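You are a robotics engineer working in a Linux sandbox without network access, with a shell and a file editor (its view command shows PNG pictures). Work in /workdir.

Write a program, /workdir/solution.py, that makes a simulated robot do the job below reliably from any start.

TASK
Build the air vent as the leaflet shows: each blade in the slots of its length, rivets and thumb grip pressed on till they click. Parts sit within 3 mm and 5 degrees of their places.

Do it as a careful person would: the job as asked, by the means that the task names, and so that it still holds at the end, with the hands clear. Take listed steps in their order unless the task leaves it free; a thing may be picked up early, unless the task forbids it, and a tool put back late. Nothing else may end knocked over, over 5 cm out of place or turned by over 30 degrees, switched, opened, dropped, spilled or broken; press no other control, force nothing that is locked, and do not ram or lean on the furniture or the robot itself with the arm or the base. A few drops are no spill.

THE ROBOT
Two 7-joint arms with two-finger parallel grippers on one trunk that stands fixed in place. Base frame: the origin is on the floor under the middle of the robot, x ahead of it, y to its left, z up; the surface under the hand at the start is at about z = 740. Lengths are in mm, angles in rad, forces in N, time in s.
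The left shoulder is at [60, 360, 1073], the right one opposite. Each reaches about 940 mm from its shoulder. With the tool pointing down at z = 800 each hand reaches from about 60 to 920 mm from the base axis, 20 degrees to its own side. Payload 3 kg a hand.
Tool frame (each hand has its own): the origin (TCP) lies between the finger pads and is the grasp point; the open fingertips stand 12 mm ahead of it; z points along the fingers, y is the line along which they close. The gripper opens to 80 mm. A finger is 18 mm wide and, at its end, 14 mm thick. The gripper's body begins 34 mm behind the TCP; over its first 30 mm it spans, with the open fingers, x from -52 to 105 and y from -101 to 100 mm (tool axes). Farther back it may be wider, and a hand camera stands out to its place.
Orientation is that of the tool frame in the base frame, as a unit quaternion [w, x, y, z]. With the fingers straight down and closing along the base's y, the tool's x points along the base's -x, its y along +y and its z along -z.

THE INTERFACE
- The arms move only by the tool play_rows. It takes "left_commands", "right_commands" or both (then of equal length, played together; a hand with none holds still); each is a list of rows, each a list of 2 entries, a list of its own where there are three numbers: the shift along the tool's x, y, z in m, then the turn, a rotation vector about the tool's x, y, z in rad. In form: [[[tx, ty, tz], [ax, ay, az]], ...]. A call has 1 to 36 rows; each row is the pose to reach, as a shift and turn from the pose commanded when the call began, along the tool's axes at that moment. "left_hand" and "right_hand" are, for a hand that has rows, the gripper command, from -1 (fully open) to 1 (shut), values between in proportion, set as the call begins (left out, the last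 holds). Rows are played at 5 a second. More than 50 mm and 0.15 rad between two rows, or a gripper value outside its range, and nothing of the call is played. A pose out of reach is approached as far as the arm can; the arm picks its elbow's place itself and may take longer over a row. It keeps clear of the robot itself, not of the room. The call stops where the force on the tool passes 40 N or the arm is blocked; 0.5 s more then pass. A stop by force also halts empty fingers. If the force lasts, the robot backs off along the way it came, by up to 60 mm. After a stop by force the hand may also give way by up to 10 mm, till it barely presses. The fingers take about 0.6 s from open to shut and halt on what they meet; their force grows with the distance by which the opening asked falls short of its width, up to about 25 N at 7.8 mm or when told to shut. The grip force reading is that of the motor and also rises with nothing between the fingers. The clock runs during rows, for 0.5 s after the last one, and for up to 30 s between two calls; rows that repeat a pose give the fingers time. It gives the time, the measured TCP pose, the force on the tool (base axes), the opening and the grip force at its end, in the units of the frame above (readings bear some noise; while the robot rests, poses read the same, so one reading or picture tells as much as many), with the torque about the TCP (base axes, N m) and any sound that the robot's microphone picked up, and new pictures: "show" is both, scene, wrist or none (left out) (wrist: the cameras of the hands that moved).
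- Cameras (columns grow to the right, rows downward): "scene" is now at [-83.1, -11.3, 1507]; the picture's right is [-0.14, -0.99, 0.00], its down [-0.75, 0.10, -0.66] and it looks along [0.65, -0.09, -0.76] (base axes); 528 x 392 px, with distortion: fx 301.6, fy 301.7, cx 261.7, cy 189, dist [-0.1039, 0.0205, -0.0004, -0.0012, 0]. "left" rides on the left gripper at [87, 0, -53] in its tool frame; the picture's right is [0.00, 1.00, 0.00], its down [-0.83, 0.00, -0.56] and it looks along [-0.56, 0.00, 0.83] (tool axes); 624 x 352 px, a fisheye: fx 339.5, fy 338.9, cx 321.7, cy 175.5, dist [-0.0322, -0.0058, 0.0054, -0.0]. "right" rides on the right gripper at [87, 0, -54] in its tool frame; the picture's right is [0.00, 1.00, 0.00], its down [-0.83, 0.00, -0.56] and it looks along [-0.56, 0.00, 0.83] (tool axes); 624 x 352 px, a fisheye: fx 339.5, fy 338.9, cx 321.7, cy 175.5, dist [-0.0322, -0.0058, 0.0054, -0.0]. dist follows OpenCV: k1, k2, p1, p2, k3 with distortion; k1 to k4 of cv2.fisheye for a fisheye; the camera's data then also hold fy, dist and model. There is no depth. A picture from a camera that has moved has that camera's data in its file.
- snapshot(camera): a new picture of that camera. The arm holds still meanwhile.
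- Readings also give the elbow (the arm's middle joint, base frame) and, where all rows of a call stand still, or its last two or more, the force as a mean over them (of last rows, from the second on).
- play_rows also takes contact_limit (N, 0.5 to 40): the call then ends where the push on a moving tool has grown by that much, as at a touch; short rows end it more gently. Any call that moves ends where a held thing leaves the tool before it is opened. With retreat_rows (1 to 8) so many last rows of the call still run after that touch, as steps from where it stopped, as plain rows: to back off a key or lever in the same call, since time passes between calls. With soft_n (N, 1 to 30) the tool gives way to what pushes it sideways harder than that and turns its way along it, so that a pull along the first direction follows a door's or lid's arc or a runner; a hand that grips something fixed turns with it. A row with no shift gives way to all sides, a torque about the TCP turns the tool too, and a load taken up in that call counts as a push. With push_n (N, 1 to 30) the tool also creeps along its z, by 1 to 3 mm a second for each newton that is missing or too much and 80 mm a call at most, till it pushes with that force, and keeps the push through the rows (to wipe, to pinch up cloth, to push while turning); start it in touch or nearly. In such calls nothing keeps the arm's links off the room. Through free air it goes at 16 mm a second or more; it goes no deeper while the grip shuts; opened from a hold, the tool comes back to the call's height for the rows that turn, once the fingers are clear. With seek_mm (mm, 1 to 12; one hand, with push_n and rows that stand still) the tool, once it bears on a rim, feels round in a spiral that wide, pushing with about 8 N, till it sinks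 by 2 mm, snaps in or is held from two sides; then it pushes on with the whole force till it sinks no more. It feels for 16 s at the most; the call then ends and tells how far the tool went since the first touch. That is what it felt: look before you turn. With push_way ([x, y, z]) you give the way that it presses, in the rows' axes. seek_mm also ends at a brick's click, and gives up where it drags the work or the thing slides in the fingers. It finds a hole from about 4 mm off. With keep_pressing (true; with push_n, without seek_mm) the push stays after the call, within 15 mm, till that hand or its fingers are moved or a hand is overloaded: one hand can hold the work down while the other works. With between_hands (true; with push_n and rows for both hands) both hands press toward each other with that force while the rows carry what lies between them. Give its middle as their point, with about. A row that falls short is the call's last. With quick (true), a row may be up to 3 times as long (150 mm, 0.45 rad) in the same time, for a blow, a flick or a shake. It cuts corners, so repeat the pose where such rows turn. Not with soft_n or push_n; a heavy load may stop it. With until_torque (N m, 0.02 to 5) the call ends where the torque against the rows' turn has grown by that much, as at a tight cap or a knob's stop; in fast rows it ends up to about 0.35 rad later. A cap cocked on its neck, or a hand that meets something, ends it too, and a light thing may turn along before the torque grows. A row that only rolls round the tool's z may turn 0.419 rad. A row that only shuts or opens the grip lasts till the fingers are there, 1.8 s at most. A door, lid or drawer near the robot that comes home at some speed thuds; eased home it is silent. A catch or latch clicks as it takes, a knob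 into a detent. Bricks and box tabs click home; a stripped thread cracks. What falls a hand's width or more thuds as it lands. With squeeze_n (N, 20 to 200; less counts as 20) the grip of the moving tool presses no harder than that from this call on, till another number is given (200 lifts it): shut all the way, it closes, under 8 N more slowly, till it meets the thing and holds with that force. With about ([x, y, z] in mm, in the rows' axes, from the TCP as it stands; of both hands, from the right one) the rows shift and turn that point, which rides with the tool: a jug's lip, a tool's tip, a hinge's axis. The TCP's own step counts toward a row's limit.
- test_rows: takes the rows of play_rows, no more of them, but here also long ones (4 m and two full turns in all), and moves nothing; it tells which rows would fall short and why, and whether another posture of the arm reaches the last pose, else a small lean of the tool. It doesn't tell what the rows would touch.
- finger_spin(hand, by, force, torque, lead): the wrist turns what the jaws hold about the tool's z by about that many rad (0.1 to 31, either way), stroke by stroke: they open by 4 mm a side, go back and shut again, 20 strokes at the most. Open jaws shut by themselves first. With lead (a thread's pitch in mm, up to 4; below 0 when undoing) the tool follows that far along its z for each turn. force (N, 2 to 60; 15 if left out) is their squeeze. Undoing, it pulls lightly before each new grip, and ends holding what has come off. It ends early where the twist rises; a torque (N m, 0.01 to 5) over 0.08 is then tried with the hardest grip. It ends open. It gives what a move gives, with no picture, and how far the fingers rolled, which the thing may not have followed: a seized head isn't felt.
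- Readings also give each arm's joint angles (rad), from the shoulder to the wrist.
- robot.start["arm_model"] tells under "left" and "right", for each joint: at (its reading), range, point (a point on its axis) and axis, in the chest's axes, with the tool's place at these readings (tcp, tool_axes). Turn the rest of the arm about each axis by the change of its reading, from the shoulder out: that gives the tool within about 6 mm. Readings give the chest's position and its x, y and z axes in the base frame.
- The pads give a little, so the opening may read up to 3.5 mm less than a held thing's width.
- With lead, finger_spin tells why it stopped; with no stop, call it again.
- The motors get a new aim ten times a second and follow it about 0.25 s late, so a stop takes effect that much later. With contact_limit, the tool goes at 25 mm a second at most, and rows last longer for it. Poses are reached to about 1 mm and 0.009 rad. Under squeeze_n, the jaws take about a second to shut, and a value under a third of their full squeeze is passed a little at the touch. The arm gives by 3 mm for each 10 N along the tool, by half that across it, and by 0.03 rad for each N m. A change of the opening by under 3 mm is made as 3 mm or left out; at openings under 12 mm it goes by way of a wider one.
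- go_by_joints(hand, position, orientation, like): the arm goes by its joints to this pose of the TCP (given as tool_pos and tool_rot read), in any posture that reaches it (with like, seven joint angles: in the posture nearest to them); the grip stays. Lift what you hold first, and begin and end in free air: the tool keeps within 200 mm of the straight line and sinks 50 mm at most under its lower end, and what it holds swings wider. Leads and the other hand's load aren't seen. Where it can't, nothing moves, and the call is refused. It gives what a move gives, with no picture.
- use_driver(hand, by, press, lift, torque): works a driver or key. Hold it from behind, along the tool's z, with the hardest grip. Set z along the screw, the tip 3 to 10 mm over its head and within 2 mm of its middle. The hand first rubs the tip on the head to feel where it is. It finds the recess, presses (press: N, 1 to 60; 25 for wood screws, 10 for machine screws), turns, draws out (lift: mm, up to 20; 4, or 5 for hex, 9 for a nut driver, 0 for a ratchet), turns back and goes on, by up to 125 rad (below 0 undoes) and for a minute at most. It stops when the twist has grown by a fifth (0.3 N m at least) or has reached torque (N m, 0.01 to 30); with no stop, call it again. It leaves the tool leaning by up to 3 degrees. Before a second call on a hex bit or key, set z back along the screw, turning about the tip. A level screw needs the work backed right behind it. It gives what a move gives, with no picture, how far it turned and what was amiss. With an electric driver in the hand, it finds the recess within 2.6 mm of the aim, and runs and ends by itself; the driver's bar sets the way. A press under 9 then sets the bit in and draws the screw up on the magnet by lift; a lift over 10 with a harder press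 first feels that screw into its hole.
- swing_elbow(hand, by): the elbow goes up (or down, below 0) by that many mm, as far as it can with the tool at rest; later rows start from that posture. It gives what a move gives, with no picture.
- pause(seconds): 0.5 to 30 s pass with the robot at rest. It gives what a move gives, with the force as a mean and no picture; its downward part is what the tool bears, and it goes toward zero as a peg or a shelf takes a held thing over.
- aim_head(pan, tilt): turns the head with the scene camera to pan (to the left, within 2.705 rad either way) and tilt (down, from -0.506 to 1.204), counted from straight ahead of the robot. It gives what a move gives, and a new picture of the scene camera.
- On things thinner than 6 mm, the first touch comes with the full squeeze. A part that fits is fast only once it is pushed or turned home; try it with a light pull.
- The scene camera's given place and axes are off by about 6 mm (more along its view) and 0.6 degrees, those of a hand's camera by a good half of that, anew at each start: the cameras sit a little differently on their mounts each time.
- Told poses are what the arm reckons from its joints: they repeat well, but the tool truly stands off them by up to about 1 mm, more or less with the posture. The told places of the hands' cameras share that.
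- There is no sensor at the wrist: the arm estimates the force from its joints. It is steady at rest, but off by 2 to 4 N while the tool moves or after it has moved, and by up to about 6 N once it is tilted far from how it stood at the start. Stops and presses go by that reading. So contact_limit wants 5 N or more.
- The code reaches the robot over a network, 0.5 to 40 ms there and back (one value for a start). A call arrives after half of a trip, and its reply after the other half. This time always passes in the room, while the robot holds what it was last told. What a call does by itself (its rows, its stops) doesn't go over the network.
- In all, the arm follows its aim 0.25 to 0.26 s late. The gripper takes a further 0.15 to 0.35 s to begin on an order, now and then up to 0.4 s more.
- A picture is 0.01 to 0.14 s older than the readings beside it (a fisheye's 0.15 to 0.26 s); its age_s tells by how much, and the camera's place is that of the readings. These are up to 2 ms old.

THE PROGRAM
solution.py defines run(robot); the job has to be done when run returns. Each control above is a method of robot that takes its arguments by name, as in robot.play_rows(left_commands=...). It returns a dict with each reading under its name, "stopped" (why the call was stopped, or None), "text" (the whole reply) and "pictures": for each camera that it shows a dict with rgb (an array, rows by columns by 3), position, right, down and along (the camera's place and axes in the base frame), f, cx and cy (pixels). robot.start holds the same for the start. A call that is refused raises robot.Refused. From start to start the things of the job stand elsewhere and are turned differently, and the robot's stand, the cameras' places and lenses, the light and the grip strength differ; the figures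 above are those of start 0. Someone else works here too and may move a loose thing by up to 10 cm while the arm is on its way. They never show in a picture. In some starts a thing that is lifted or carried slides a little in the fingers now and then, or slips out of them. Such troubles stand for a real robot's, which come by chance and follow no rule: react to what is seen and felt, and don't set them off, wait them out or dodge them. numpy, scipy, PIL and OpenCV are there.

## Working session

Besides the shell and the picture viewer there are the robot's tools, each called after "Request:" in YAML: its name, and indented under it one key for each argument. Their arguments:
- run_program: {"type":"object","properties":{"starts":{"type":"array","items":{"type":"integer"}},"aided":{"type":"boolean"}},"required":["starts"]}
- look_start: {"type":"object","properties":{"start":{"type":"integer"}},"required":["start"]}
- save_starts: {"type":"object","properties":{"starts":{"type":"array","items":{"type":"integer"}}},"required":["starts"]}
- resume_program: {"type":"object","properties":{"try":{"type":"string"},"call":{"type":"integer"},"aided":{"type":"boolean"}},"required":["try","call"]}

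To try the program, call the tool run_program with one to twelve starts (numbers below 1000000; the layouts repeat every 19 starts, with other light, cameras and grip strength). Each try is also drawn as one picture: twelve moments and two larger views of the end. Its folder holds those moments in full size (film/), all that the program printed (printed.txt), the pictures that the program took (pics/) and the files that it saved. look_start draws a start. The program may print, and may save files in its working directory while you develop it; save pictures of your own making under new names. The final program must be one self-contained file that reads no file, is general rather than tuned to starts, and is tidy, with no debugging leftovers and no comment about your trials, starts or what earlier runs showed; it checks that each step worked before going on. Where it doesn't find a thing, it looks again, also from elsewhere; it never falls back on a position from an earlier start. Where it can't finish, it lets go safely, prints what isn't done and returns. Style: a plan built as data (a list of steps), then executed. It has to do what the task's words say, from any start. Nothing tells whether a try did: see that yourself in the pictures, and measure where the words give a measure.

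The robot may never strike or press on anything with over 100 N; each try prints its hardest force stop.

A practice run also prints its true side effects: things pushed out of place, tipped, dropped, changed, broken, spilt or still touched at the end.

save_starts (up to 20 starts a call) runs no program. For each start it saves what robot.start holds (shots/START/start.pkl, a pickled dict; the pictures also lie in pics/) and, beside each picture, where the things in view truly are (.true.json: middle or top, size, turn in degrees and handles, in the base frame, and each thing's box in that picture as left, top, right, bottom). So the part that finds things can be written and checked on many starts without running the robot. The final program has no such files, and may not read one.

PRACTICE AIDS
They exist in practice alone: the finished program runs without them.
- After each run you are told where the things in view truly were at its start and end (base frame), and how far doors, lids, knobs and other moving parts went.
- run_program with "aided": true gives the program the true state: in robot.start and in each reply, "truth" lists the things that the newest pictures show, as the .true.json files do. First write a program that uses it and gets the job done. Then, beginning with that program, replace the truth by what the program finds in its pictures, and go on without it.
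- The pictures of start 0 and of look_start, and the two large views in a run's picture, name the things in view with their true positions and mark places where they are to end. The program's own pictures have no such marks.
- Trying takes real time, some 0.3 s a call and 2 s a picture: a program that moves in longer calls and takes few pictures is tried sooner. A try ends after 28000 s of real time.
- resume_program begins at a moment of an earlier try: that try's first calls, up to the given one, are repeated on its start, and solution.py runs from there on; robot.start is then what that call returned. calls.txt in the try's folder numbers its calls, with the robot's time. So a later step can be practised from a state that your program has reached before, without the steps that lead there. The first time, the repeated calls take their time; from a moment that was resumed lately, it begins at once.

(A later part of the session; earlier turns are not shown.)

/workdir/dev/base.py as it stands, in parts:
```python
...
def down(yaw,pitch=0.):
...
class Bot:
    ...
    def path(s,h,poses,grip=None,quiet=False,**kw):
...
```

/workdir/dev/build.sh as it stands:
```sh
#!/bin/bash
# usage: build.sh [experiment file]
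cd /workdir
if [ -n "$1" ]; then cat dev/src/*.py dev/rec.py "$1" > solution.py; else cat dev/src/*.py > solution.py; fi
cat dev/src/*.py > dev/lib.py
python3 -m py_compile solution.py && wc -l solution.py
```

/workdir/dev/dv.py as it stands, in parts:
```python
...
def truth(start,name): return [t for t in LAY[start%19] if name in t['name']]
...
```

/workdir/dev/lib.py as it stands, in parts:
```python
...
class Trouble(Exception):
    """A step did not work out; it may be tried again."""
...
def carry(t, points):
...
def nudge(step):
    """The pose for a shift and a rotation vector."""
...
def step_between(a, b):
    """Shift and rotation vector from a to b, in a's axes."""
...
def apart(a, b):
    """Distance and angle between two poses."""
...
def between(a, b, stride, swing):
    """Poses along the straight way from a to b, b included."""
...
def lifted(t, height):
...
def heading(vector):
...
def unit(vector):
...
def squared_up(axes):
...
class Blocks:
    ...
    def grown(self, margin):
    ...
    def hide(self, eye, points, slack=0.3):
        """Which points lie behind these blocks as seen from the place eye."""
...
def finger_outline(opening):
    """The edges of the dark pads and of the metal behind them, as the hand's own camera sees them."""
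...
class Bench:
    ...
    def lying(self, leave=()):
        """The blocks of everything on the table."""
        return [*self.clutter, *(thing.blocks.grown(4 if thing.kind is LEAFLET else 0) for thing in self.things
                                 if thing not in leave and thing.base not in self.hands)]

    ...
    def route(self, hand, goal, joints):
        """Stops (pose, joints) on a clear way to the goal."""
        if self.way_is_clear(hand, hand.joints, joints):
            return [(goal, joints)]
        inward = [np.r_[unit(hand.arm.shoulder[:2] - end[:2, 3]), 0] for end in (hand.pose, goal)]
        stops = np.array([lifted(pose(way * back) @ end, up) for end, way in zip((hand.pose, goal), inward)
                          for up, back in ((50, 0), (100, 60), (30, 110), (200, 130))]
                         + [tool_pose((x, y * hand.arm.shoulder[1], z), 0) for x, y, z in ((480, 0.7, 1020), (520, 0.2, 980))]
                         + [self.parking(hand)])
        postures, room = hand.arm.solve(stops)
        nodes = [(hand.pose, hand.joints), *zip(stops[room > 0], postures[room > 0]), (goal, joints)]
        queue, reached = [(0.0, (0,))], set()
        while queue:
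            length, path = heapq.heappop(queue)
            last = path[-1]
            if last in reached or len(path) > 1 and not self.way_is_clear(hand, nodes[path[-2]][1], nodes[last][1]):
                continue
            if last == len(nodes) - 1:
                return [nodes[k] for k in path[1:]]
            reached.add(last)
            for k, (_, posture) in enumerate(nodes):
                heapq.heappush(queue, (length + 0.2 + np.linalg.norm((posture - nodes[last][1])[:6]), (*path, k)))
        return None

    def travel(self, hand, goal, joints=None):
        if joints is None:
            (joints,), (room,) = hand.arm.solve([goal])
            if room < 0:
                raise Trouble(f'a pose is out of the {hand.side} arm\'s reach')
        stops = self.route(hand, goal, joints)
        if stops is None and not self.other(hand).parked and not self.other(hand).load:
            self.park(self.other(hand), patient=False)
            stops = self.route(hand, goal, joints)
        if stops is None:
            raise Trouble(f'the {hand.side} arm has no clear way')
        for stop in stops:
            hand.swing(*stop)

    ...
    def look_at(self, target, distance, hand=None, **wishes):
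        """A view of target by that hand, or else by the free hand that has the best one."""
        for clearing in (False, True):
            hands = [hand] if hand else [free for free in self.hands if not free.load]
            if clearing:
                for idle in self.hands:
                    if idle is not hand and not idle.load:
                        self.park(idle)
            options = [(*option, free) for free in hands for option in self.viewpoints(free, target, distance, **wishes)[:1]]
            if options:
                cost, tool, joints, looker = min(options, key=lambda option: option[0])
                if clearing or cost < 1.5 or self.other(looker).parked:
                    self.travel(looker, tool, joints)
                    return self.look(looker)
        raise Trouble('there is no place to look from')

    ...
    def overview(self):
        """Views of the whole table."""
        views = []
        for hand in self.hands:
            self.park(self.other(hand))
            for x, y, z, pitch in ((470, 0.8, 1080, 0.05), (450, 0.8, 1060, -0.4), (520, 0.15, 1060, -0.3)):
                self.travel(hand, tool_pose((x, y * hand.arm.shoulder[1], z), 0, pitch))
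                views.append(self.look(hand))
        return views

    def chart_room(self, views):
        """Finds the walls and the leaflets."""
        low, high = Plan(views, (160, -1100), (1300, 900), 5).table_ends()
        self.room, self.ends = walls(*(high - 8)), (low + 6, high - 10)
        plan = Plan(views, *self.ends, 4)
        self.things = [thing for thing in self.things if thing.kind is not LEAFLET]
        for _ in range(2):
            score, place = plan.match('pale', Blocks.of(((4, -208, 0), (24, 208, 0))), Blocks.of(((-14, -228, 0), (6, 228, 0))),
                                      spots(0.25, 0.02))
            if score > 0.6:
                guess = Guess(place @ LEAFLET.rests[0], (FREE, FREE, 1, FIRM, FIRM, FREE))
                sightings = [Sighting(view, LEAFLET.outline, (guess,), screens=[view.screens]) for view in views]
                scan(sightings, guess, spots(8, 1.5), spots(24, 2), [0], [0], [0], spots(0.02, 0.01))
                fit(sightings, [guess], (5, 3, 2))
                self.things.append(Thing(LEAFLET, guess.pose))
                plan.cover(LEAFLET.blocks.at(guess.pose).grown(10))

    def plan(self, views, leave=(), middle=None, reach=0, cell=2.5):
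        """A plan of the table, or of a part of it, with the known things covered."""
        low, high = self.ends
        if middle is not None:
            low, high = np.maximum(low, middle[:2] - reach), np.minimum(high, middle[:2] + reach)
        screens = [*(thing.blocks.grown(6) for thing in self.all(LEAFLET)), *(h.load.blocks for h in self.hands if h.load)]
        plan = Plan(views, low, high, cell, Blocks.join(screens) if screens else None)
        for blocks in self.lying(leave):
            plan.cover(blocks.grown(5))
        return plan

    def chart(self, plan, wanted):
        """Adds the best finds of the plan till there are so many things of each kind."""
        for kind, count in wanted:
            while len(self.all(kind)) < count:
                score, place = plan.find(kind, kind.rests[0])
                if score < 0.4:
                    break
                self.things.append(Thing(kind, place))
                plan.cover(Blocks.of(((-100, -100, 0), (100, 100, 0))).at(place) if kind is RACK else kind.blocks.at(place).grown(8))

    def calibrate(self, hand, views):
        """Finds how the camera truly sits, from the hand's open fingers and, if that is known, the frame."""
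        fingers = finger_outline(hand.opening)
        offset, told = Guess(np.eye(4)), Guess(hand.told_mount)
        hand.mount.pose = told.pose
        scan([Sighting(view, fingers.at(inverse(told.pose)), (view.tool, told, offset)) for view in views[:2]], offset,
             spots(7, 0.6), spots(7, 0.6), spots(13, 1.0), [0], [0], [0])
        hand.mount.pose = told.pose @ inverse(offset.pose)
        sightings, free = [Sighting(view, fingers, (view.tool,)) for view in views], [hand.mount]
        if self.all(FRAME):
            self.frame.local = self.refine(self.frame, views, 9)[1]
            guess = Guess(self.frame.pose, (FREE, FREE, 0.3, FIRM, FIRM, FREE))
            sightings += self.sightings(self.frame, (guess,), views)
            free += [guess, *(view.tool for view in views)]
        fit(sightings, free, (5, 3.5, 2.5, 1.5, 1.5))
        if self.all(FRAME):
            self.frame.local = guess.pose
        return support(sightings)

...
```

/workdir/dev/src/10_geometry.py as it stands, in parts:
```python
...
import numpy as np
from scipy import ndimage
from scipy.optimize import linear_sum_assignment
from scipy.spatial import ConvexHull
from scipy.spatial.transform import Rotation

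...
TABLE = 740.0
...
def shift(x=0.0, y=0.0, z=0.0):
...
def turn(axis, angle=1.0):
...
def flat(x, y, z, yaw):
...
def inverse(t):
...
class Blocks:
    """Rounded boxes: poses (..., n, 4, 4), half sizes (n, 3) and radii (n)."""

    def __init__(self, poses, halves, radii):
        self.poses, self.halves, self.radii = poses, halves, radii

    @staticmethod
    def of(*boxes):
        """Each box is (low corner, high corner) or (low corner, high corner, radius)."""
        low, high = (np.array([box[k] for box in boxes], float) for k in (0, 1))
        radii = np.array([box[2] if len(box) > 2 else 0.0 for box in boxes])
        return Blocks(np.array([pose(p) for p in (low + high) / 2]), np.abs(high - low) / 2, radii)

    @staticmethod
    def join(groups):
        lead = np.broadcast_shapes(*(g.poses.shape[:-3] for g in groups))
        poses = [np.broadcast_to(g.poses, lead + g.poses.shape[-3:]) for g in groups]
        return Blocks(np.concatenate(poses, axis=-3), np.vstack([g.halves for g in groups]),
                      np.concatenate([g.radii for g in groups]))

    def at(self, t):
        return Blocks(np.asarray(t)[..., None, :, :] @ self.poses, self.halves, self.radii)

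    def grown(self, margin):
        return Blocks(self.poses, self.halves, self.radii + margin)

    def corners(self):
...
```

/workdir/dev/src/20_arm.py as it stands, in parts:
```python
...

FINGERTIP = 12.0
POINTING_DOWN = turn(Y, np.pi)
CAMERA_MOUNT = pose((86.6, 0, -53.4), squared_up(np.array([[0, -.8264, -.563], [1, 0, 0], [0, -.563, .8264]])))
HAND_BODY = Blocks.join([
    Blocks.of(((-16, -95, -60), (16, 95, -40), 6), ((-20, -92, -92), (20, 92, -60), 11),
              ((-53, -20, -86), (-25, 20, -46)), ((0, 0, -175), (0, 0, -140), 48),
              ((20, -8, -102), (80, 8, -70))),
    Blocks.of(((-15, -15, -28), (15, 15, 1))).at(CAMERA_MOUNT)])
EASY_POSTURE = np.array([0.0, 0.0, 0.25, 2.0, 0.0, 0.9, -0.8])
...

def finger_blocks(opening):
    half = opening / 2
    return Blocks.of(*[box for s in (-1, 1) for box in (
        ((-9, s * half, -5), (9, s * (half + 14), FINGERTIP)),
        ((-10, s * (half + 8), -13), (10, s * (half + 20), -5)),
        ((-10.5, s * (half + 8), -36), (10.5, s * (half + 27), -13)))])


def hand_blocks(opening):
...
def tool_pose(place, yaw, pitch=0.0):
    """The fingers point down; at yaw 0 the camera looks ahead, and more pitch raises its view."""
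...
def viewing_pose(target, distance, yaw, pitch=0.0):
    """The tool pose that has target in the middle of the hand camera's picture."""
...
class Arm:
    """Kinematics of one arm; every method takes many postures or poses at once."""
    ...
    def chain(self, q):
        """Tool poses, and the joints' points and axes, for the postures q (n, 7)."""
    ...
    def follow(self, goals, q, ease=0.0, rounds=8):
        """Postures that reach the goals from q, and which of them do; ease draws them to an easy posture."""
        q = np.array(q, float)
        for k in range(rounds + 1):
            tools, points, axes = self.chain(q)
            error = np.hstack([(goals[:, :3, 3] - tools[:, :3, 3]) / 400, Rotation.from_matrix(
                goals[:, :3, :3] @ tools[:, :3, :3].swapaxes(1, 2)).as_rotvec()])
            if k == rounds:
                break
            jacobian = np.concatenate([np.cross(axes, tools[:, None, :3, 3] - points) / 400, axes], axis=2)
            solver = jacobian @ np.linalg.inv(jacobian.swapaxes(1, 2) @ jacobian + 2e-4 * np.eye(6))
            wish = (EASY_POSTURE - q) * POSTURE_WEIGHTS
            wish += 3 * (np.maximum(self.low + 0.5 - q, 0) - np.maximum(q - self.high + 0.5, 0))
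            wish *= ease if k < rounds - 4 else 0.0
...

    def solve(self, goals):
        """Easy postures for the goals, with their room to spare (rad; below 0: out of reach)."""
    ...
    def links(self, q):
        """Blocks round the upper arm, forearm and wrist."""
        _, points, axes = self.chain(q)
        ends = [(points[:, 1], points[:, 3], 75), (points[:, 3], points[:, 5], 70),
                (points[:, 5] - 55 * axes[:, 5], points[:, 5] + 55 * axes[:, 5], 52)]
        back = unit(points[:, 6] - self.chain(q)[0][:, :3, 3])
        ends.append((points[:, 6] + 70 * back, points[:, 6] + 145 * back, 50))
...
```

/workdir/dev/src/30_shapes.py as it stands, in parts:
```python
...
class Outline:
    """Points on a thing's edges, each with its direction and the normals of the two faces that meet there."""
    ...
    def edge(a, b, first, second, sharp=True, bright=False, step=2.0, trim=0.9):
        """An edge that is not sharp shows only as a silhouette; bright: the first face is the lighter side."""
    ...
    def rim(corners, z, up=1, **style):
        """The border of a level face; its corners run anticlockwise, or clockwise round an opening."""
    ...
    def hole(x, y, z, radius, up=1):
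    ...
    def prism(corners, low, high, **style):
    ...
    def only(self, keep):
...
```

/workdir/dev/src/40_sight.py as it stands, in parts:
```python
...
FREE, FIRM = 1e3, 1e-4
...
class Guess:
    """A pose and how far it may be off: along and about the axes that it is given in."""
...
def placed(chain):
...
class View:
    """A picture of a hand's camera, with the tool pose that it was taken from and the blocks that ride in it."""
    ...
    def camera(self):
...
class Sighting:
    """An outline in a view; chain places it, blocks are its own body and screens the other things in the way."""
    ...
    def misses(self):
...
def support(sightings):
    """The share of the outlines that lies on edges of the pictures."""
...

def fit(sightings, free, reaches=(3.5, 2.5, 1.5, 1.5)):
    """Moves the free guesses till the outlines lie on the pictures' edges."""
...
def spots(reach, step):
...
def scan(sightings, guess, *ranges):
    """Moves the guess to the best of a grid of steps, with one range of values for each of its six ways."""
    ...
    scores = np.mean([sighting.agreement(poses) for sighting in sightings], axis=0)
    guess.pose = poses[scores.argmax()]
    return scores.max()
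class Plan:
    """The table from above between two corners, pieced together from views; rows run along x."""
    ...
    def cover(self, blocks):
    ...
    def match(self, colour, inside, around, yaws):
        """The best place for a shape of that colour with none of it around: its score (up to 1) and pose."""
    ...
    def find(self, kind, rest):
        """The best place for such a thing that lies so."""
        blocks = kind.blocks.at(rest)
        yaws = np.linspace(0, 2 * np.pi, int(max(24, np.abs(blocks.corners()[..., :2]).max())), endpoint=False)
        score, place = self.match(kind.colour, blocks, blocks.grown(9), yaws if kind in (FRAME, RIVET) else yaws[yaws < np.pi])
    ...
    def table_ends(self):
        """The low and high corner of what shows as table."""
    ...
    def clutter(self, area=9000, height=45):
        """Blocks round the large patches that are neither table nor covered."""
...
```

View /workdir/pics/a.png

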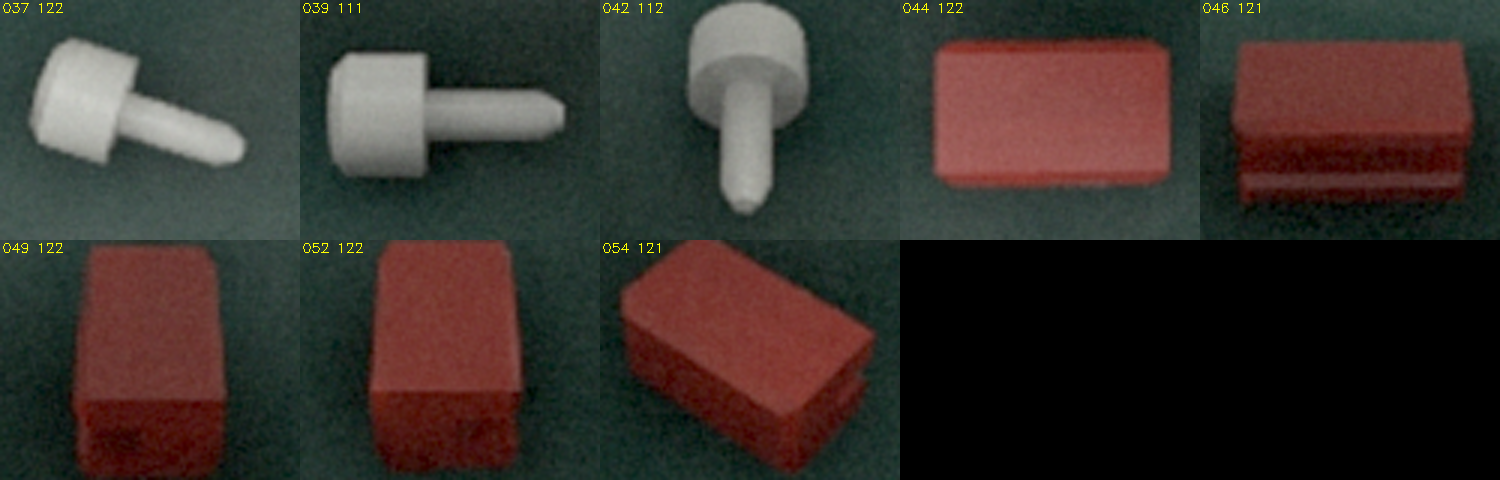

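```bash
cd /workdir; python3 - <<'E'
import re
def sub(f,a,b):
    s=open(f).read(); assert a in s,(f,a); open(f,'w').write(s.replace(a,b,1))
sub('dev/src/10_geometry.py','from scipy import ndimage\n','')
sub('dev/src/10_geometry.py','from scipy.spatial import ConvexHull\n','')
sub('dev/src/20_arm.py','FINGERTIP = 12.0','FINGERTIP = 12.4')
sub('dev/src/20_arm.py','''def finger_blocks(opening):
    half = opening / 2
    return Blocks.of(*[box for s in (-1, 1) for box in (
        ((-9, s * half, -5), (9, s * (half + 14), FINGERTIP)),
''','''def finger_blocks(opening):
    half = opening / 2
    return Blocks.of(*[box for s in (-1, 1) for box in (
        ((-6, s * half, 9), (6, s * (half + 14), FINGERTIP)),
        ((-9.5, s * half, -5), (9.5, s * (half + 14), 9.5)),
''')
sub('dev/src/20_arm.py','''        _, points, axes = self.chain(q)
        ends = [''','''        tools, points, axes = self.chain(q)
        ends = [''')
sub('dev/src/20_arm.py','self.chain(q)[0][:, :3, 3])','tools[:, :3, 3])')
sub('dev/src/30_shapes.py','''    @staticmethod
    def lathe(''','''    @staticmethod
    def bevel(x, y, z, size):
        """The silhouettes of a bevelled top face at the height z."""
        pieces = []
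        for k, (out, side) in enumerate(((x, y), (y, x)) * 2):
            for inset, first in ((0, X), (size, Z)):
                a, b = ((out - inset, s * (side - inset), z - size + inset) for s in (-1, 1))
                pieces.append(Outline.edge(a, b, first, X + Z, False, step=1).at(turn(Z, k * np.pi / 2)))
        return Outline.join(pieces)

    @staticmethod
    def lathe(''')
E
cat > dev/src/35_kinds.py <<'E'
# ---------------------------------------------------------------- the things

@dataclass(eq=False)
class Grasp:
    """A tool pose in a thing's frame, the thing's width there, and how much wider the fingers open for it."""
    tool: np.ndarray
    width: float
    spare: float
    cost: float = 0.0


@dataclass(eq=False)
class Kind:
    """A sort of thing: x runs along it and z points up once it is built in.

    rests are the ways that it can lie on the table, the usual one first; twins turn it into itself.
    """
    name: str
    colour: str
    blocks: Blocks
    outline: Outline
    rests: list
    grasps: list = field(default_factory=list)
    twins: list = field(default_factory=lambda: [np.eye(4), HALF_TURN])

    @property
    def size(self):
        return float(np.abs(self.blocks.corners()).max())


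@dataclass(eq=False)
class Thing:
    """local is its pose on its base: another thing, a hand, or None for the table. sure: it was seen from close by."""
    kind: Kind
    local: np.ndarray
    base: object = None
    sure: bool = False

    @property
    def pose(self):
        return self.local if self.base is None else self.base.pose @ self.local

    @property
    def blocks(self):
        return self.kind.blocks.at(self.pose)

    def put(self, place, base):
        self.local, self.base = place if base is None else inverse(base.pose) @ place, base


TAPER = 0.2
SLOT_ROWS = (60, 40, 20, 0, -20, -40, -60)
RACK_ROWS = (-78, -52, -26, 0, 26, 52, 78)
ON_SIDE, UPSIDE_DOWN, HALF_TURN = turn(X, np.pi / 2), turn(X, np.pi), turn(Z, np.pi)
TILTS = (0, -0.2, 0.2, -0.42, 0.42)


def resting(height, tip=np.eye(4)):
    return shift(z=TABLE + height) @ tip


def oblong(x, y):
    return np.array([(x, -y), (x, y), (-x, y), (-x, -y)], float)


def mirrored(half):
    """A closed profile from its right half, listed from the bottom up."""
    return np.array([*half, *((-x, y) for x, y in reversed(half))], float)


def column(radius, low, high):
    across, wide = radius * np.cos(np.pi / 8), radius * np.sin(np.pi / 8)
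    slab = Blocks.of(((-across, -wide, low), (across, wide, high)))
    return Blocks.join([slab.at(turn(Z, k * np.pi / 4)) for k in range(4)])


def pinches(faces, width, bite, spare, offsets=(0,), tilts=TILTS, cost=0.0):
    """Grasps that reach bite deep past a face (a pose with z out of it and y across it); the first offset is best."""
    return [Grasp(face @ tool_pose((offset, 0, 4 + 8.4 * np.cos(tilt) + 5.5 * abs(np.sin(tilt)) - bite), 0, tilt),
                  width, spare, cost + abs(offset - offsets[0]) / 50 + 2 * abs(tilt))
            for face in faces for offset in offsets for tilt in tilts]


def both_ways(face):
    return [face, face @ HALF_TURN]


def blade_length(row):
    return round(161 + 2 * TAPER * row)


def on_side_bar(side, y, z=0.0):
    """A pose on the middle line of one of the frame's two slotted bars, with x along the bar."""
    return flat(side * (81 + TAPER * y), y, z, np.arctan2(1, side * TAPER))


def frame_kind():
    def trapezium(x, y):
        return mirrored([(x - TAPER * y, -y), (x + TAPER * y, y)])

    slots = [(x + TAPER * row, row + y) for row in SLOT_ROWS[::-1]
             for x, y in ((71.54, -2.3), (81.1, -2.3), (81.1, 2.3), (72.46, 2.3))]
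    opening = mirrored([(72 - 76 * TAPER, -76), *slots, (72 + 76 * TAPER, 76)])[::-1]
    outline = Outline.join([Outline.rim(opening, 0, bright=True, trim=1.5, step=2.5),
                            Outline.rim(trapezium(90.2, 83.1), 0, bright=True, trim=3, step=3),
                            Outline.rim(trapezium(96.3, 89.4), -12.2, bright=True, trim=3, step=3),
                            *(Outline.hole(*on_side_bar(s, y)[:2, 3], 0, 2.87) for s in (-1, 1) for y in (-74, 74))])
    bar = Blocks.of(((-83, -8.8, -14), (83, 8.8, 0)), ((-88, -15, -14), (88, 15, -12.3)))
    ends = Blocks.of(((-105, 76, -14), (105, 83, 0)), ((-73, -83, -14), (73, -76, 0)))
    pins = [Blocks.of(((-2, -2, 0), (2, 2, 6))).at(on_side_bar(s, y)) for s in (-1, 1) for y in (-30, 30)]
    blocks = Blocks.join([bar.at(on_side_bar(-1, 0)), bar.at(on_side_bar(1, 0)), ends, *pins])
    grasps = [*pinches([*both_ways(shift(y=79.5)), *both_ways(shift(y=-79.5))], 7, 8, 8, tilts=(0,)),
              *pinches([*both_ways(on_side_bar(-1, 10)), *both_ways(on_side_bar(1, 10))], 17.8, 8, 8, tilts=(0,))]
    return Kind('frame', 'pale', blocks, outline, [resting(14)], grasps, [np.eye(4)])


def blade_kind(row):
    silver = row == 0
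    end = blade_length(row) / 2
    body = end - 10.7
    nub = [(17.5, 10), (17.5, 13), (13.5, 13), (13.5, 10)] if silver else []
    profile = mirrored([(body, -10), (body, -5.5), (end, -5.5), (end, 1.5), (body, 1.5), (body, 10), *nub])
    boxes = [((-body, -2, -10), (body, 2, 10)), ((-end, -2, -5.5), (end, 2, 1.5))]
    boxes += [((s * 13.5, -2, 10), (s * 17.5, 2, 13)) for s in (-1, 1) if silver]
    grasps = [*pinches([shift(z=10)], 4, 7.3, 8, (min(68 - end, 0), 20, 35 - end, end - 35)),
              *pinches(both_ways(ON_SIDE @ shift(z=2)), 20, 3.2, 10, (-42, 42), (0, -0.2), cost=1)]
    return Kind(f'{"silver" if silver else "black"} {blade_length(row)} mm blade', 'pale' if silver else 'black',
                Blocks.of(*boxes), Outline.prism(profile, -2, 2, step=1.5).at(ON_SIDE), [resting(2, ON_SIDE)], grasps)


def rail_kind():
    holes = [Outline.hole(x, 0, up * 4.5, 3.0, up) for x in (-75.5, -30.6, 30.6, 75.5) for up in (-1, 1)]
    grasps = [*pinches([shift(z=4.5)], 16, 4.3, 10, (0, -25, 25, -50, 50)),
              *pinches([ON_SIDE @ shift(z=8)], 9, 8, 10, (-45, 45), (0, -0.2), cost=1)]
    return Kind('keeper rail', 'pale', Blocks.of(((-83, -8, -4.5), (83, 8, 4.5))),
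                Outline.join([Outline.prism(oblong(83, 8), -4.5, 4.5), *holes]), [resting(4.5), resting(8, ON_SIDE)],
                grasps, [np.eye(4), HALF_TURN, UPSIDE_DOWN, UPSIDE_DOWN @ HALF_TURN])


def rivet_kind():
    profile = [(0, -19), (1.3, -19), (2.7, -16.6), (2.7, -5), (6.5, -5), (6.5, 3.4), (5.1, 5), (0, 5)]
    grasps = [*pinches([shift(z=5)], 13, 7.8, 8),
              *pinches(both_ways(shift(z=-15.3) @ turn(Y, np.pi / 2) @ shift(z=2.7)), 5.4, 7.5, 12, tilts=(0,)),
              *pinches([shift(z=-15.3) @ turn(Y, np.pi / 2) @ shift(z=2.7) @ HALF_TURN], 5.4, 7.5, 12, (-2,), (-0.3, 0.3)),
              *pinches(both_ways(turn(Y, np.pi / 2) @ shift(z=6.5)), 13, 11.3, 10, cost=0.5),
              *pinches([UPSIDE_DOWN @ shift(z=19)], 5.4, 11, 10, tilts=(0,))]
    return Kind('rivet', 'pale', Blocks.join([column(6.5, -5, 5), column(2.7, -18, -5)]), Outline.lathe(profile),
                [resting(6.5, ON_SIDE), resting(5, UPSIDE_DOWN)], grasps, [turn(Z, k * np.pi / 12) for k in range(24)])


def grip_kind():
    profile = mirrored([(2.2, -1), (2.2, -7), (3.2, -8), (6.5, -8), (6.5, 6.8)])
    sides = Outline.prism(profile, -13, 13, step=1).at(turn(Z, np.pi / 2) @ ON_SIDE)
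    outline = Outline.join([sides.only(sides.points[:, 2] < 6.7), Outline.bevel(13, 6.5, 8, 1.2)])
    blocks = Blocks.of(((-13, -6.5, -1), (13, 6.5, 6.8)), ((-11.8, -5.3, 6.8), (11.8, 5.3, 8)),
                       *(((-13, s * 2.4, -8), (13, s * 6.5, -1)) for s in (-1, 1)))
    across = turn(Z, np.pi / 2)
    grasps = [*pinches([shift(z=8)], 13, 7.3, 8),
              *pinches(both_ways(ON_SIDE @ shift(z=6.5) @ across), 26, 10, 12),
              *pinches([UPSIDE_DOWN @ shift(z=8) @ across], 26, 10, 12, tilts=(0,)),
              *pinches(both_ways(turn(Y, np.pi / 2) @ shift(z=13)), 13, 10, 10, tilts=(0,), cost=1)]
    rests = [resting(6.5, ON_SIDE), resting(8), resting(8, UPSIDE_DOWN), resting(13, turn(Y, np.pi / 2))]
    return Kind('thumb grip', 'red', blocks, outline, rests, grasps)


def rack_kind():
    combs = [((s * 39, -88, 8), (s * 51, 88, 16)) for s in (-1, 1)]
    return Kind('blade rack', 'wood', Blocks.of(((-60, -93, 0), (60, 93, 8)), *combs),
                Outline.prism(oblong(60, 93), 0, 8), [resting(0)])


def stand_kind():
    return Kind('rivet stand', 'wood', Blocks.of(((-72, -20, 0), (72, 20, 20))), Outline.prism(oblong(72, 20), 0, 20),
                [resting(0)])


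def leaflet_kind():
    lean = turn(Y, -np.pi / 3)
    sheet = Outline.rim(oblong(149.7, 208.2) + (149.7, 0), 0, bright=True, step=5, trim=5).at(lean)
    blocks = Blocks.join([Blocks.of(((0, -210, -8), (302, 210, 0))).at(lean),
                          Blocks.of(((0, -212, -9), (185, 212, -2)))])
    return Kind('leaflet', 'pale', blocks, sheet, [resting(8.8)])


FRAME, RAIL, RIVET, GRIP = frame_kind(), rail_kind(), rivet_kind(), grip_kind()
RACK, STAND, LEAFLET = rack_kind(), stand_kind(), leaflet_kind()
BLADES = {row: blade_kind(row) for row in SLOT_ROWS}


E
dev/build.sh; python3 - <<'E'
import sys; sys.path.insert(0,'/workdir/dev')
from dv import *
for k in range(19):
    f=truth(k,'frame')[0]; r=truth(k,'rack')[0]
    print(k,'frame',f['centre'][:2],f['yaw'],'rack',r['centre'][:2],r['yaw'],'rivets',[tuple(int(x) for x in t['centre'][:2]) for t in truth(k,'rivet')],'grip',truth(k,'grip')[0]['centre'][:2])
E
```

```text
1214 solution.py
0 frame [598.0, -62.0] -80.0 rack [506.0, 199.0] -112.0 rivets [(781, -373), (506, -379), (722, -284), (427, -264)] grip [407.0, -90.0]Traceback (most recent call last):
  File "<stdin>", line 4, in <module>
IndexError: list index out of range
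```

```bash
cd /workdir; python3 - <<'E'
import sys; sys.path.insert(0,'/workdir/dev')
from dv import *
for k in range(19):
    g=lambda n:[(*(int(x) for x in t['centre'][:2]),)+((int(t['yaw']),) if n in('frame','rack') else ()) for t in truth(k,n)]
    print(k,g('frame'),g('rack'),g('rivet'),g('grip'),g('rail'),len(truth(k,'vent blade')))
E
```

```text
0 [(598, -62, -80)] [(506, 199, -112)] [(781, -373), (506, -379), (722, -284), (427, -264)] [(407, -90)] [(324, -350), (578, -278)] 7
1 [(494, 15, -1)] [] [(468, -376), (699, 17), (689, -147), (431, -164), (620, -320)] [(680, -216)] [(572, -134), (537, -249)] 7
2 [(690, -69, -90)] [(630, 215, -89)] [(695, -233), (934, -408), (392, -261), (559, -73)] [(693, -289)] [(562, -283), (629, -477)] 7
3 [(418, 68, -5)] [] [(623, 34), (790, -227), (671, -160), (417, -161), (620, -270)] [(571, -177)] [(340, -249), (526, -108)] 7
4 [(577, 116, 142)] [(559, 382, -102)] [(635, -293), (676, -82), (519, -210), (780, -238)] [(458, -73)] [(577, -102), (344, -100)] 7
5 [(580, 20, -90)] [] [(639, -232), (707, 35), (416, -227), (748, -237), (620, -270)] [(469, -237)] [(372, -48), (561, -166)] 7
6 [(529, -41, 2)] [(599, 209, -106)] [(445, -414), (400, -181), (686, -140), (671, -214)] [(331, -255)] [(502, -254), (798, -328)] 7
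7 [(461, -16, 169)] [] [(636, -109), (504, -189), (515, -242), (769, -337), (620, -370)] [(610, -476)] [(379, -172), (328, -338)] 7
8 [(605, -52, -96)] [(643, 229, -91)] [(629, -261), (671, -439), (698, -398), (764, -361)] [(529, -378)] [(435, -100), (360, -257)] 7
9 [(570, -4, 152)] [(599, 250, -110)] [(697, -278), (688, -399), (851, -242), (743, -55)] [(917, -227)] [(717, -202), (439, -221)] 7
10 [(616, -72, -96)] [(556, 190, -60)] [(466, -154), (406, -164), (764, -226), (489, -319)] [(625, -305)] [(628, -224), (543, -478)] 7
11 [(520, 33, 174)] [(486, 268, -91)] [(482, -387), (706, 30), (742, -309), (659, -354)] [(700, -25)] [(391, -276), (646, -169)] 7
12 [(563, 69, 4)] [] [(519, -266), (555, -220), (765, -143), (781, -385), (670, -270)] [(727, -169)] [(602, -98), (727, -11)] 7
13 [(551, -84, 176)] [] [(467, -239), (630, -489), (723, -330), (713, -123), (620, -370)] [(565, -475)] [(660, -247), (406, -323)] 7
14 [(638, -21, 6)] [] [(622, -254), (528, -274), (627, -382), (694, -267), (720, -320)] [(739, -172)] [(616, -163), (841, -389)] 7
15 [(497, 53, 162)] [] [(659, -202), (653, -336), (588, -204), (583, -130), (670, -270)] [(516, -130)] [(374, -107), (700, 23)] 7
16 [(595, -29, 77)] [] [(443, 35), (471, -285), (864, -198), (772, -367), (620, -320)] [(350, -193)] [(551, -191), (522, -458)] 7
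17 [(556, -95, 90)] [(474, 168, -83)] [(446, -263), (701, -256), (700, -44), (761, -328)] [(450, -323)] [(422, -40), (580, -250)] 7
18 [(518, 10, 138)] [] [(497, -212), (704, 40), (695, -8), (568, -343), (620, -220)] [(479, -301)] [(794, -263), (313, -229)] 7
```

```bash
cd /workdir; cat > dev/src/50_hand.py <<'E'
# ---------------------------------------------------------------- the hands

STILL = [[0.0, 0.0, 0.0], [0.0, 0.0, 0.0]]
WIDE_OPEN = 80.0


class Hand:
    """One arm with its gripper and camera. aim is the pose last asked for; load and grasp tell what it holds."""

    def __init__(self, robot, side):
        start = robot.start
        self.robot, self.side = robot, side
        self.arm = Arm(start['arm_model'][side], pose(start['chest position'], np.array(start['chest axes']).T))
        self.load = self.grasp = None
        self.clicked = False
        self.note(start)
        self.aim = self.pose
        self.told_mount = inverse(self.pose) @ self.told_camera(start['pictures'][side])
        self.mount = Guess(self.told_mount, (3, 3, 3, 0.005, 0.005, 0.005))

    @staticmethod
    def told_camera(picture):
        return pose(picture['position'], squared_up(np.array([picture[way] for way in ('right', 'down', 'along')]).T))

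    def note(self, reply):
        w, x, y, z = reply[f'{self.side}_tool_rot']
        self.pose = pose(reply[f'{self.side}_tool_pos'], Rotation.from_quat([x, y, z, w]).as_matrix())
        self.joints = np.array(reply[f'{self.side}_joint angles'])
        self.opening = reply[f'{self.side}_width']
        self.force = np.array(reply[f'{self.side}_ft_force'])
        self.stopped = reply['stopped']
        self.clicked |= 'click' in reply['text'].lower()

    def grips(self, width):
        """Whether the shut fingers stand as they do on a thing of that width."""
        return max(1.0, width - 4) < self.opening < width + 1.5

    def blocks(self):
        """The hand with what it holds, in the tool's frame."""
        blocks = hand_blocks(self.opening)
        return Blocks.join([blocks, self.load.kind.blocks.at(self.load.local)]) if self.load else blocks

    def links(self):
        links = self.arm.links(self.joints[None])
        return Blocks(links.poses[0], links.halves, links.radii)

    def body(self):
        """The whole arm as it stands."""
        return Blocks.join([self.blocks().at(self.pose), self.links()])

    def play(self, poses, **options):
        """Goes through the poses; tells whether it got to the end."""
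        for first in range(0, len(poses), 36):
            batch = poses[first:first + 36]
            steps = [step_between(self.aim, goal) for goal in batch]
            rows = [[(step[:3] / 1000).tolist(), step[3:].tolist()] for step in steps]
            self.note(self.robot.play_rows(**{f'{self.side}_commands': rows}, **options))
            distance, angle = apart(self.pose, batch[-1])
            if self.stopped or distance > 14 or angle > 0.1:
                self.aim = self.pose
                return False
            self.aim = batch[-1]
        return True

    def move(self, goal, speed=40):
        if not self.play(between(self.aim, goal, speed / 5, 0.06)):
            raise Trouble(f'the {self.side} hand was stopped: {self.stopped or "out of reach"}')

    def feel(self, goal, speed=4.0, limit=6):
        """Creeps toward the goal; tells whether it met something on the way."""
        return not self.play(between(self.aim, goal, speed / 5, speed / 500), contact_limit=limit)

    def creep(self, goal, speed=10.0):
        """Goes to the goal gently, where nothing should be in the way."""
        if self.feel(goal, speed):
            raise Trouble(f'the {self.side} hand met something unforeseen')

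    def settle(self, goal, within=0.3):
        """Creeps to the goal and takes out what the arm misses it by."""
        self.creep(goal)
        for _ in range(3):
            miss = step_between(self.pose, goal)
            if max(np.linalg.norm(miss[:3]), 60 * np.linalg.norm(miss[3:])) < within:
                break
            self.creep(self.aim @ nudge(0.7 * miss))

    def fingers(self, opening):
        command = float(np.clip(1 - 2 * opening / WIDE_OPEN, -1, 1))
        self.note(self.robot.play_rows(**{f'{self.side}_commands': [STILL], f'{self.side}_hand': command}))
        if self.stopped:
            self.aim = self.pose

    def wait(self, seconds):
        self.note(self.robot.pause(seconds=seconds))

    def swing(self, goal, joints):
        """Goes to the goal by a straight way of the joints."""
        x, y, z, w = Rotation.from_matrix(goal[:3, :3]).as_quat().tolist()
        try:
            self.note(self.robot.go_by_joints(hand=self.side, position=goal[:3, 3].tolist(), orientation=[w, x, y, z],
                                              like=joints.tolist()))
        except self.robot.Refused as refusal:
            raise Trouble(f'the {self.side} arm refused a move: {refusal}') from None
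        self.aim = self.pose if self.stopped else goal
        if self.stopped:
            raise Trouble(f'the {self.side} hand was stopped: {self.stopped}')

    def look(self, others):
        """A view from where the hand stands, once it is at rest; others are the blocks of the other arm."""
        self.wait(0.8)
        picture = self.robot.snapshot(camera=self.side)['pictures'][self.side]
        tool = self.told_camera(picture) @ inverse(self.told_mount)
        return View(picture, tool, self.mount, Blocks.join([finger_blocks(self.opening).grown(0.7).at(tool), *others]))


E
cat > dev/src/60_bench.py <<'E'
# ---------------------------------------------------------------- the bench

TRAVEL_GAP = 14.0
HOVER = 45.0


def walls(back, left):
    return Blocks.of(((-200, -1500, TABLE - 60), (1500, 1500, TABLE)), ((back, -1500, TABLE), (back + 99, 1500, 1900)),
                     ((150, left, TABLE), (1500, left + 99, 1900)))


class Bench:
    """What is known of the table and the things on it, and the arms' ways among them."""

    def __init__(self, robot):
        self.hands = [Hand(robot, side) for side in ('left', 'right')]
        self.room = walls(1500, 1500)
        self.ends = (np.array([160, -1100]), np.array([1300, 900]))
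        self.clutter = []
        self.things = []

    def other(self, hand):
        return self.hands[1 - self.hands.index(hand)]

    @property
    def free_hands(self):
        return [hand for hand in self.hands if not hand.load]

    def all(self, kind):
        return [thing for thing in self.things if thing.kind is kind]

    @property
    def frame(self):
        return self.all(FRAME)[0]

    def family(self, thing):
        """The thing and what rides on it."""
        return [thing, *(child for child in self.things if child.base is thing)]

    def lying(self, leave=()):
        """The blocks of everything on the table."""
        return [*self.clutter, *(thing.blocks.grown(4 if thing.kind is LEAFLET else 0) for thing in self.things
                                 if thing not in leave and thing.base not in self.hands)]

    def obstacles(self, leave=()):
        return Blocks.join([self.room, *self.lying(leave)])

    def gaps(self, hand, joints, tools, more=()):
        """How clear the arm is of the things, the other arm and more blocks in these postures."""
        moving = Blocks.join([hand.blocks().at(tools), hand.arm.links(joints)])
        return moving.gap(Blocks.join([self.obstacles(), self.other(hand).body().grown(3), *more]))

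    def way_is_clear(self, hand, start, end):
        """Whether the straight way of the joints is clear; near its ends it may be as close to things as they are."""
        shares = np.linspace(0, 1, int(np.abs(end - start).max() / 0.03) + 3)
        joints = start + shares[:, None] * (end - start)
        tools = hand.arm.chain(joints)[0]
        places = tools[:, :3, 3]
        bulge = np.linalg.norm(places - places[0] - shares[:, None] * (places[-1] - places[0]), axis=1).max()
        if bulge > 160 or places[:, 2].min() < places[[0, -1], 2].min() - 35:
            return False
        gaps = self.gaps(hand, joints, tools)
        needed = np.minimum(gaps[0] - 1 + 40 * shares, gaps[-1] - 1 + 40 * (1 - shares))
        return bool(gaps[-1] > 2 and np.all(gaps >= np.minimum(TRAVEL_GAP, needed)))

    def route(self, hand, goal, joints):
        """Stops (pose, joints) on a clear way to the goal."""
        if self.way_is_clear(hand, hand.joints, joints):
            return [(goal, joints)]
        if self.gaps(hand, joints[None], goal[None])[0] < 2:
            return None
        inward = [np.r_[unit(hand.arm.shoulder[:2] - end[:2, 3]), 0] for end in (hand.pose, goal)]
        stops = np.array([*(lifted(pose(way * back) @ end, up) for end, way in zip((hand.pose, goal), inward)
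                            for up, back in ((35, 0), (20, 90), (100, 60), (200, 130))),
                          *(tool_pose((x, y * hand.arm.shoulder[1], z), 0)
                            for x, y, z in ((450, 0.5, 880), (480, 0.7, 1020), (520, 0.2, 980))), self.parking(hand)])
        postures, room = hand.arm.solve(stops)
        nodes = [(hand.pose, hand.joints), *zip(stops[room > 0], postures[room > 0]), (goal, joints)]
        queue, reached = [(0.0, (0,))], set()
        while queue:
            length, path = heapq.heappop(queue)
            last = path[-1]
            if last in reached or len(path) > 1 and not self.way_is_clear(hand, nodes[path[-2]][1], nodes[last][1]):
                continue
            if last == len(nodes) - 1:
                return [nodes[k] for k in path[1:]]
            reached.add(last)
            for k, (_, posture) in enumerate(nodes):
                heapq.heappush(queue, (length + 0.2 + np.linalg.norm((posture - nodes[last][1])[:6]), (*path, k)))
        return None

    def travel(self, hand, goal, joints=None, patient=True):
        """Takes the hand to the goal; if patient, the other arm first gets out of the way where it has to."""
        if joints is None:
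            (joints,), (room,) = hand.arm.solve([goal])
            if room < 0:
                raise Trouble(f'a pose is out of reach of the {hand.side} arm')
        stops = self.route(hand, goal, joints)
        if stops is None and patient and not self.other(hand).load:
            self.park(self.other(hand), patient=False)
            stops = self.route(hand, goal, joints)
        if stops is None:
            raise Trouble(f'the {hand.side} arm has no clear way')
        for stop in stops:
            hand.swing(*stop)

    @staticmethod
    def parking(hand):
        return tool_pose((430, hand.arm.shoulder[1], 1220), 0)

    def parked(self, hand):
        return apart(hand.pose, self.parking(hand))[0] < 10

    def park(self, hand, patient=True):
        if not hand.load and not self.parked(hand):
            self.travel(hand, self.parking(hand), patient=patient)

    def approach(self, hand, tool, joints):
        """Takes the hand over the tool pose, with the other arm clear of the way down."""
        above = lifted(tool, HOVER)
        arm = Blocks.join([hand.blocks().at(above), hand.arm.links(joints[None])])
        if min(arm.at(shift(z=-down)).gap(self.other(hand).body()).min() for down in (0, HOVER)) < 25:
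            self.park(self.other(hand))
        self.travel(hand, above, joints)


E
cat > dev/src/65_eyes.py <<'E'
# ---------------------------------------------------------------- finding and measuring things

LOOSE = ((RAIL, 2), (GRIP, 1), (RIVET, 4))
IN_FINGERS = (4, 0.15, 4, 0.003, 0.1, 0.003)
ARM_ERROR = (1, 1, 1, 0.003, 0.003, 0.003)
IN_SEAT = (0.5, 0.3, 0.2, 0.01, 0.002, 0.004)
SEEN = 0.45


def levelled(place, like):
    """place, but as high and as level as the pose like."""
    spin = place[:3, :3] @ like[:3, :3].T
    return flat(*place[:2, 3], like[2, 3], heading(spin[:, 0])) @ pose(axes=like[:3, :3])


class Eyes:
    """Looks through the hands' cameras and keeps the bench's things where they are seen."""

    def __init__(self, bench):
        self.bench = bench

    # -- taking views

    def look(self, hand):
        other = self.bench.other(hand)
        return hand.look([hand_blocks(other.opening).at(other.pose), other.links()])

    def viewpoints(self, hand, points, distance, pitch=-0.3, unlike=(), holder=None):
        """Costs, poses and postures from which the hand's camera sees the points, the best first.

        unlike lists views to differ from; holder is a hand whose load is to be seen from the side on its way down.
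        """
        bench, other = self.bench, self.bench.other(hand)
        ways = np.array(list(itertools.product(np.arange(16) * np.pi / 8, (-0.55, -0.3, 0, 0.25, 0.5), (1, 1.25, 1.6))))
        tools = np.array([viewing_pose(points.mean(axis=0), distance * far, yaw, tilt) for yaw, tilt, far in ways])
        joints, room = hand.arm.solve(tools)
        cameras = tools @ CAMERA_MOUNT
        cost = (np.abs(ways[:, 1] - pitch) + 2 * (ways[:, 2] - 1) + 0.08 * np.abs(joints - hand.joints).sum(axis=1)
                + 2 * np.maximum(0.3 - room, 0))
        for view in unlike:
            cost += 1.5 * np.maximum(tools[:, :3, 1] @ view.tool.pose[:3, 1], 0)
        swept = []
        if holder:
            cost += 3 * (1 - np.abs(cameras[:, :3, 2] @ holder.pose[:3, 1]))
            swept = [holder.body().at(shift(z=-HOVER)).grown(3)]
        screens = Blocks.join([*(thing.blocks for thing in bench.all(LEAFLET)), HAND_BODY.at(other.pose), other.links(),
                               *([HAND_BODY.at(lifted(holder.pose, -HOVER / 2))] if holder else [])])
        options = []
        for k in np.nonzero((room > 0.05) & (bench.gaps(hand, joints, tools, swept) > TRAVEL_GAP + 2))[0]:
            hidden = screens.hide(cameras[k, :3, 3], points).mean()
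            if hidden < 0.5:
                options.append((cost[k] + 4 * hidden, tools[k], joints[k]))
        return sorted(options, key=lambda option: option[0])

    def post(self, hands, points, distance, **wishes):
        """Sends the best placed of the hands to where it sees the points, and gives that hand."""
        options = [(*option, hand) for hand in hands for option in self.viewpoints(hand, points, distance, **wishes)[:4]]
        for _, tool, joints, hand in sorted(options, key=lambda option: option[0]):
            if self.bench.route(hand, tool, joints):
                self.bench.travel(hand, tool, joints)
                if hand.opening < WIDE_OPEN - 5:
                    hand.fingers(WIDE_OPEN)
                return hand
        return None

    def views_of(self, target, distance, count, hands=None, pitch=-0.3):
        """Views of a place from different sides."""
        hands = hands or self.bench.free_hands
        nearest = min(hands, key=lambda hand: np.linalg.norm(hand.arm.shoulder - target))
        if np.linalg.norm(self.bench.other(nearest).pose[:3, 3] - target) < 350:
            self.bench.park(self.bench.other(nearest))
        points, views = target + 12 * np.array([X + Z, Z - X, Y + Z, Z - Y]), []
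        for _ in range(count):
            hand = (self.post([nearest], points, distance, pitch=pitch, unlike=views)
                    or self.post(hands, points, 1.5 * distance, pitch=pitch, unlike=views))
            if not hand:
                raise Trouble('there is no place to look from')
            views.append(self.look(hand))
        return views

    def watcher(self, holder):
        """Posts the other hand where it sees the holder's load from the side; gives it, if there is such a place."""
        load = holder.load
        points = carry(lifted(load.pose, -HOVER / 2), load.kind.outline.points[::len(load.kind.outline.points) // 25])
        return self.post([self.bench.other(holder)], points, 160 + 0.6 * load.kind.size, pitch=0.25, holder=holder)

    def overview(self):
        """Views of the whole table."""
        views = []
        for hand in self.bench.free_hands:
            self.bench.park(self.bench.other(hand))
            for x, y, z, pitch in ((470, 0.8, 1080, 0.05), (450, 0.8, 1060, -0.4), (520, 0.15, 1060, -0.3)):
                try:
                    self.bench.travel(hand, tool_pose((x, y * hand.arm.shoulder[1], z), 0, pitch))
                except Trouble:
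                    continue
                views.append(self.look(hand))
        return views

    # -- fitting things to views

    def sightings(self, thing, chain, views):
        bench = self.bench
        others = [*bench.lying([thing]), *(hand.load.blocks for hand in bench.hands if hand.load not in (None, thing))]
        screens = [Blocks.join(others)] if others else []
        return [Sighting(view, thing.kind.outline, chain, thing.kind.blocks, [view.screens, *screens]) for view in views]

    def refine(self, thing, views, reach):
        """Fits a lying thing to the views, within reach of where it is thought to be; gives its sightings."""
        swing = min(1.4 * reach / thing.kind.size, 0.6)
        guess = Guess(thing.pose, (reach, reach, 0.25, 0.001, 0.001, swing))
        sightings = self.sightings(thing, (guess,), views)
        nearest = min(np.linalg.norm(view.camera[:3, 3] - guess.pose[:3, 3]) for view in views)
        step = max(reach / 8, nearest / 260)
        scan(sightings, guess, spots(reach, step), spots(reach, step), [0], [0], [0], spots(swing, step / thing.kind.size))
        fit(sightings, [guess])
        thing.put(levelled(guess.pose, guess.prior), thing.base)
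        return sightings

    def spot(self, thing, views, places, reach):
        """Puts the thing at whichever of the places the views bear out best; tells whether they do."""
        before, results = thing.pose, []
        for place in places:
            thing.put(place, thing.base)
            sightings = self.refine(thing, views, reach)
            results.append((merit(sightings), support(sightings), thing.pose))
        _, share, place = max(results, key=lambda result: result[0])
        thing.put(place if share > SEEN else before, thing.base)
        return share > SEEN

    def plan(self, views, leave=(), middle=None, reach=0, cell=2.5):
        """A plan of the table, or of a part of it, with the known things covered."""
        bench = self.bench
        low, high = bench.ends
        if middle is not None:
            low, high = np.maximum(low, middle[:2] - reach), np.minimum(high, middle[:2] + reach)
        screens = [*(thing.blocks.grown(6) for thing in bench.all(LEAFLET)),
                   *(hand.load.blocks for hand in bench.hands if hand.load)]
        plan = Plan(views, low, high, cell, Blocks.join(screens) if screens else None)
        for blocks in bench.lying(leave):
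            plan.cover(blocks.grown(4))
        return plan

    def inspect(self, thing):
        """Looks closely where the thing is thought to be, for any way that it may lie; tells whether it is there."""
        kind, middle = thing.kind, thing.pose[:3, 3]
        views = self.views_of(middle, 140 + kind.size, 3 if kind is GRIP else 2, pitch=0 if kind is GRIP else -0.3)
        plan = self.plan(views, self.bench.family(thing), middle, kind.size + 45, 1.0 if kind.size < 30 else 2.5)
        finds = [plan.find(kind, rest) for rest in kind.rests]
        places = [place for score, place in finds if score > max(0.25, max(score for score, _ in finds) - 0.25)]
        if kind not in (FRAME, RACK, RAIL, RIVET):
            places += [pose(place[:3, 3]) @ HALF_TURN @ pose(axes=place[:3, :3]) for place in places]
        thing.sure = bool(places) and self.spot(thing, views, places, 3 + kind.size / 20)
        return thing.sure

    def locate(self, thing):
        """Finds a lying thing: where it was, else round about, else anywhere on the table."""
        middle = thing.pose[:3, 3]
        if self.inspect(thing):
            return
        for reach in (130 + thing.kind.size, 2000):
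            views = self.overview() if reach > 1000 else self.views_of(middle, 330, 2)
            doubtful = [other for other in self.bench.all(thing.kind) if not other.sure]
            plan = self.plan(views, [*self.bench.family(thing), *doubtful], middle, reach)
            for _ in range(3):
                score, place = max((plan.find(thing.kind, rest) for rest in thing.kind.rests), key=lambda find: find[0])
                if score < 0.3:
                    break
                thing.put(place, None)
                if self.inspect(thing):
                    return
                plan.cover(thing.kind.blocks.at(place).grown(8))
        raise Trouble(f'the {thing.kind.name} is nowhere to be seen')

    def fit_load(self, holder, tool, views):
        """A guess at how the holder's load lies in its fingers, with its sightings; tool is the guess at the hand."""
        load = holder.load
        sideways = any(view.chain[1] is not holder.mount for view in views)
        local = Guess(load.local, IN_FINGERS if sideways else np.multiply(IN_FINGERS, (0.15, 1, 0.1, 1, 0.05, 1)))
        sightings = self.sightings(load, (tool, local), views)
        if sideways:
            swing = min(0.6, 18 / load.kind.size)
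            scan(sightings, local, spots(8, 1.1), [0], spots(9, 1.1), [0], spots(swing, 1.2 / load.kind.size), [0])
        return local, sightings

    def fit_frame(self, views):
        """A guess at the frame, with its sightings."""
        frame = self.bench.frame
        frame.sure = self.spot(frame, views, [frame.pose], 3)
        if not frame.sure:
            raise Trouble('the frame is not where it was')
        guess = Guess(frame.pose, (3, 3, 1, 0.003, 0.003, 0.03))
        return guess, self.sightings(frame, (guess,), views)

    def gauge_load(self, holder, views):
        """The pose of the holder's load, as the other hand sees it in its views."""
        tool = Guess(holder.pose, ARM_ERROR)
        local, sightings = self.fit_load(holder, tool, views)
        fit(sightings, [local, tool])
        if support(sightings) < SEEN:
            raise Trouble(f'the {holder.load.kind.name} does not show in the fingers')
        holder.load.local = local.pose
        return tool.pose @ local.pose

    def gauge_seat(self, holder, watcher, anchor):
        """Measures the holder's load; gives the pose of the anchor, which is the frame or a part in it."""
        views = [self.look(hand) for hand in (holder, watcher) if hand]
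        frame, sightings = self.fit_frame(views)
        local, held = self.fit_load(holder, views[0].tool, views)
        chain = (frame,)
        if anchor.base:
            chain += (Guess(anchor.local), Guess(np.eye(4), IN_SEAT))
            sightings += self.sightings(anchor, chain, views)
        fit(sightings + held, [*chain, local, *(view.tool for view in views[1:])])
        if support(held) < SEEN:
            raise Trouble(f'the {holder.load.kind.name} does not show in the fingers')
        holder.load.local = local.pose
        return placed(chain)

    def misfit(self, part, seat, hands):
        """How far a part that was let go is from its seat in the frame; it is put where it is seen."""
        views = [self.look(hand) for hand in hands if hand]
        frame, sightings = self.fit_frame(views)
        offset = Guess(np.eye(4), (2, 2, 3, 0.03, 4 / part.kind.size, 2 / part.kind.size))
        seen = self.sightings(part, (frame, Guess(seat), offset), views)
        scan(seen, offset, spots(3, 1), spots(3, 1), np.arange(-1, 10), [0], spots(5, 1) / max(part.kind.size, 50), [0])
        fit(sightings + seen, [frame, offset, *(view.tool for view in views[1:])])
        if support(seen) < SEEN:
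            return np.inf
        part.local = seat @ offset.pose
        corners = part.kind.blocks.corners().reshape(-1, 3)
        return np.linalg.norm(carry(offset.pose, corners) - corners, axis=1).max()

    # -- getting to know the table

    def chart_room(self, views):
        """Finds the walls and the leaflets."""
        bench = self.bench
        low, high = Plan(views, (160, -1100), (1300, 900), 5).table_ends()
        bench.room, bench.ends = walls(*(high - 8)), (low + 6, high - 10)
        plan = Plan(views, *bench.ends, 4)
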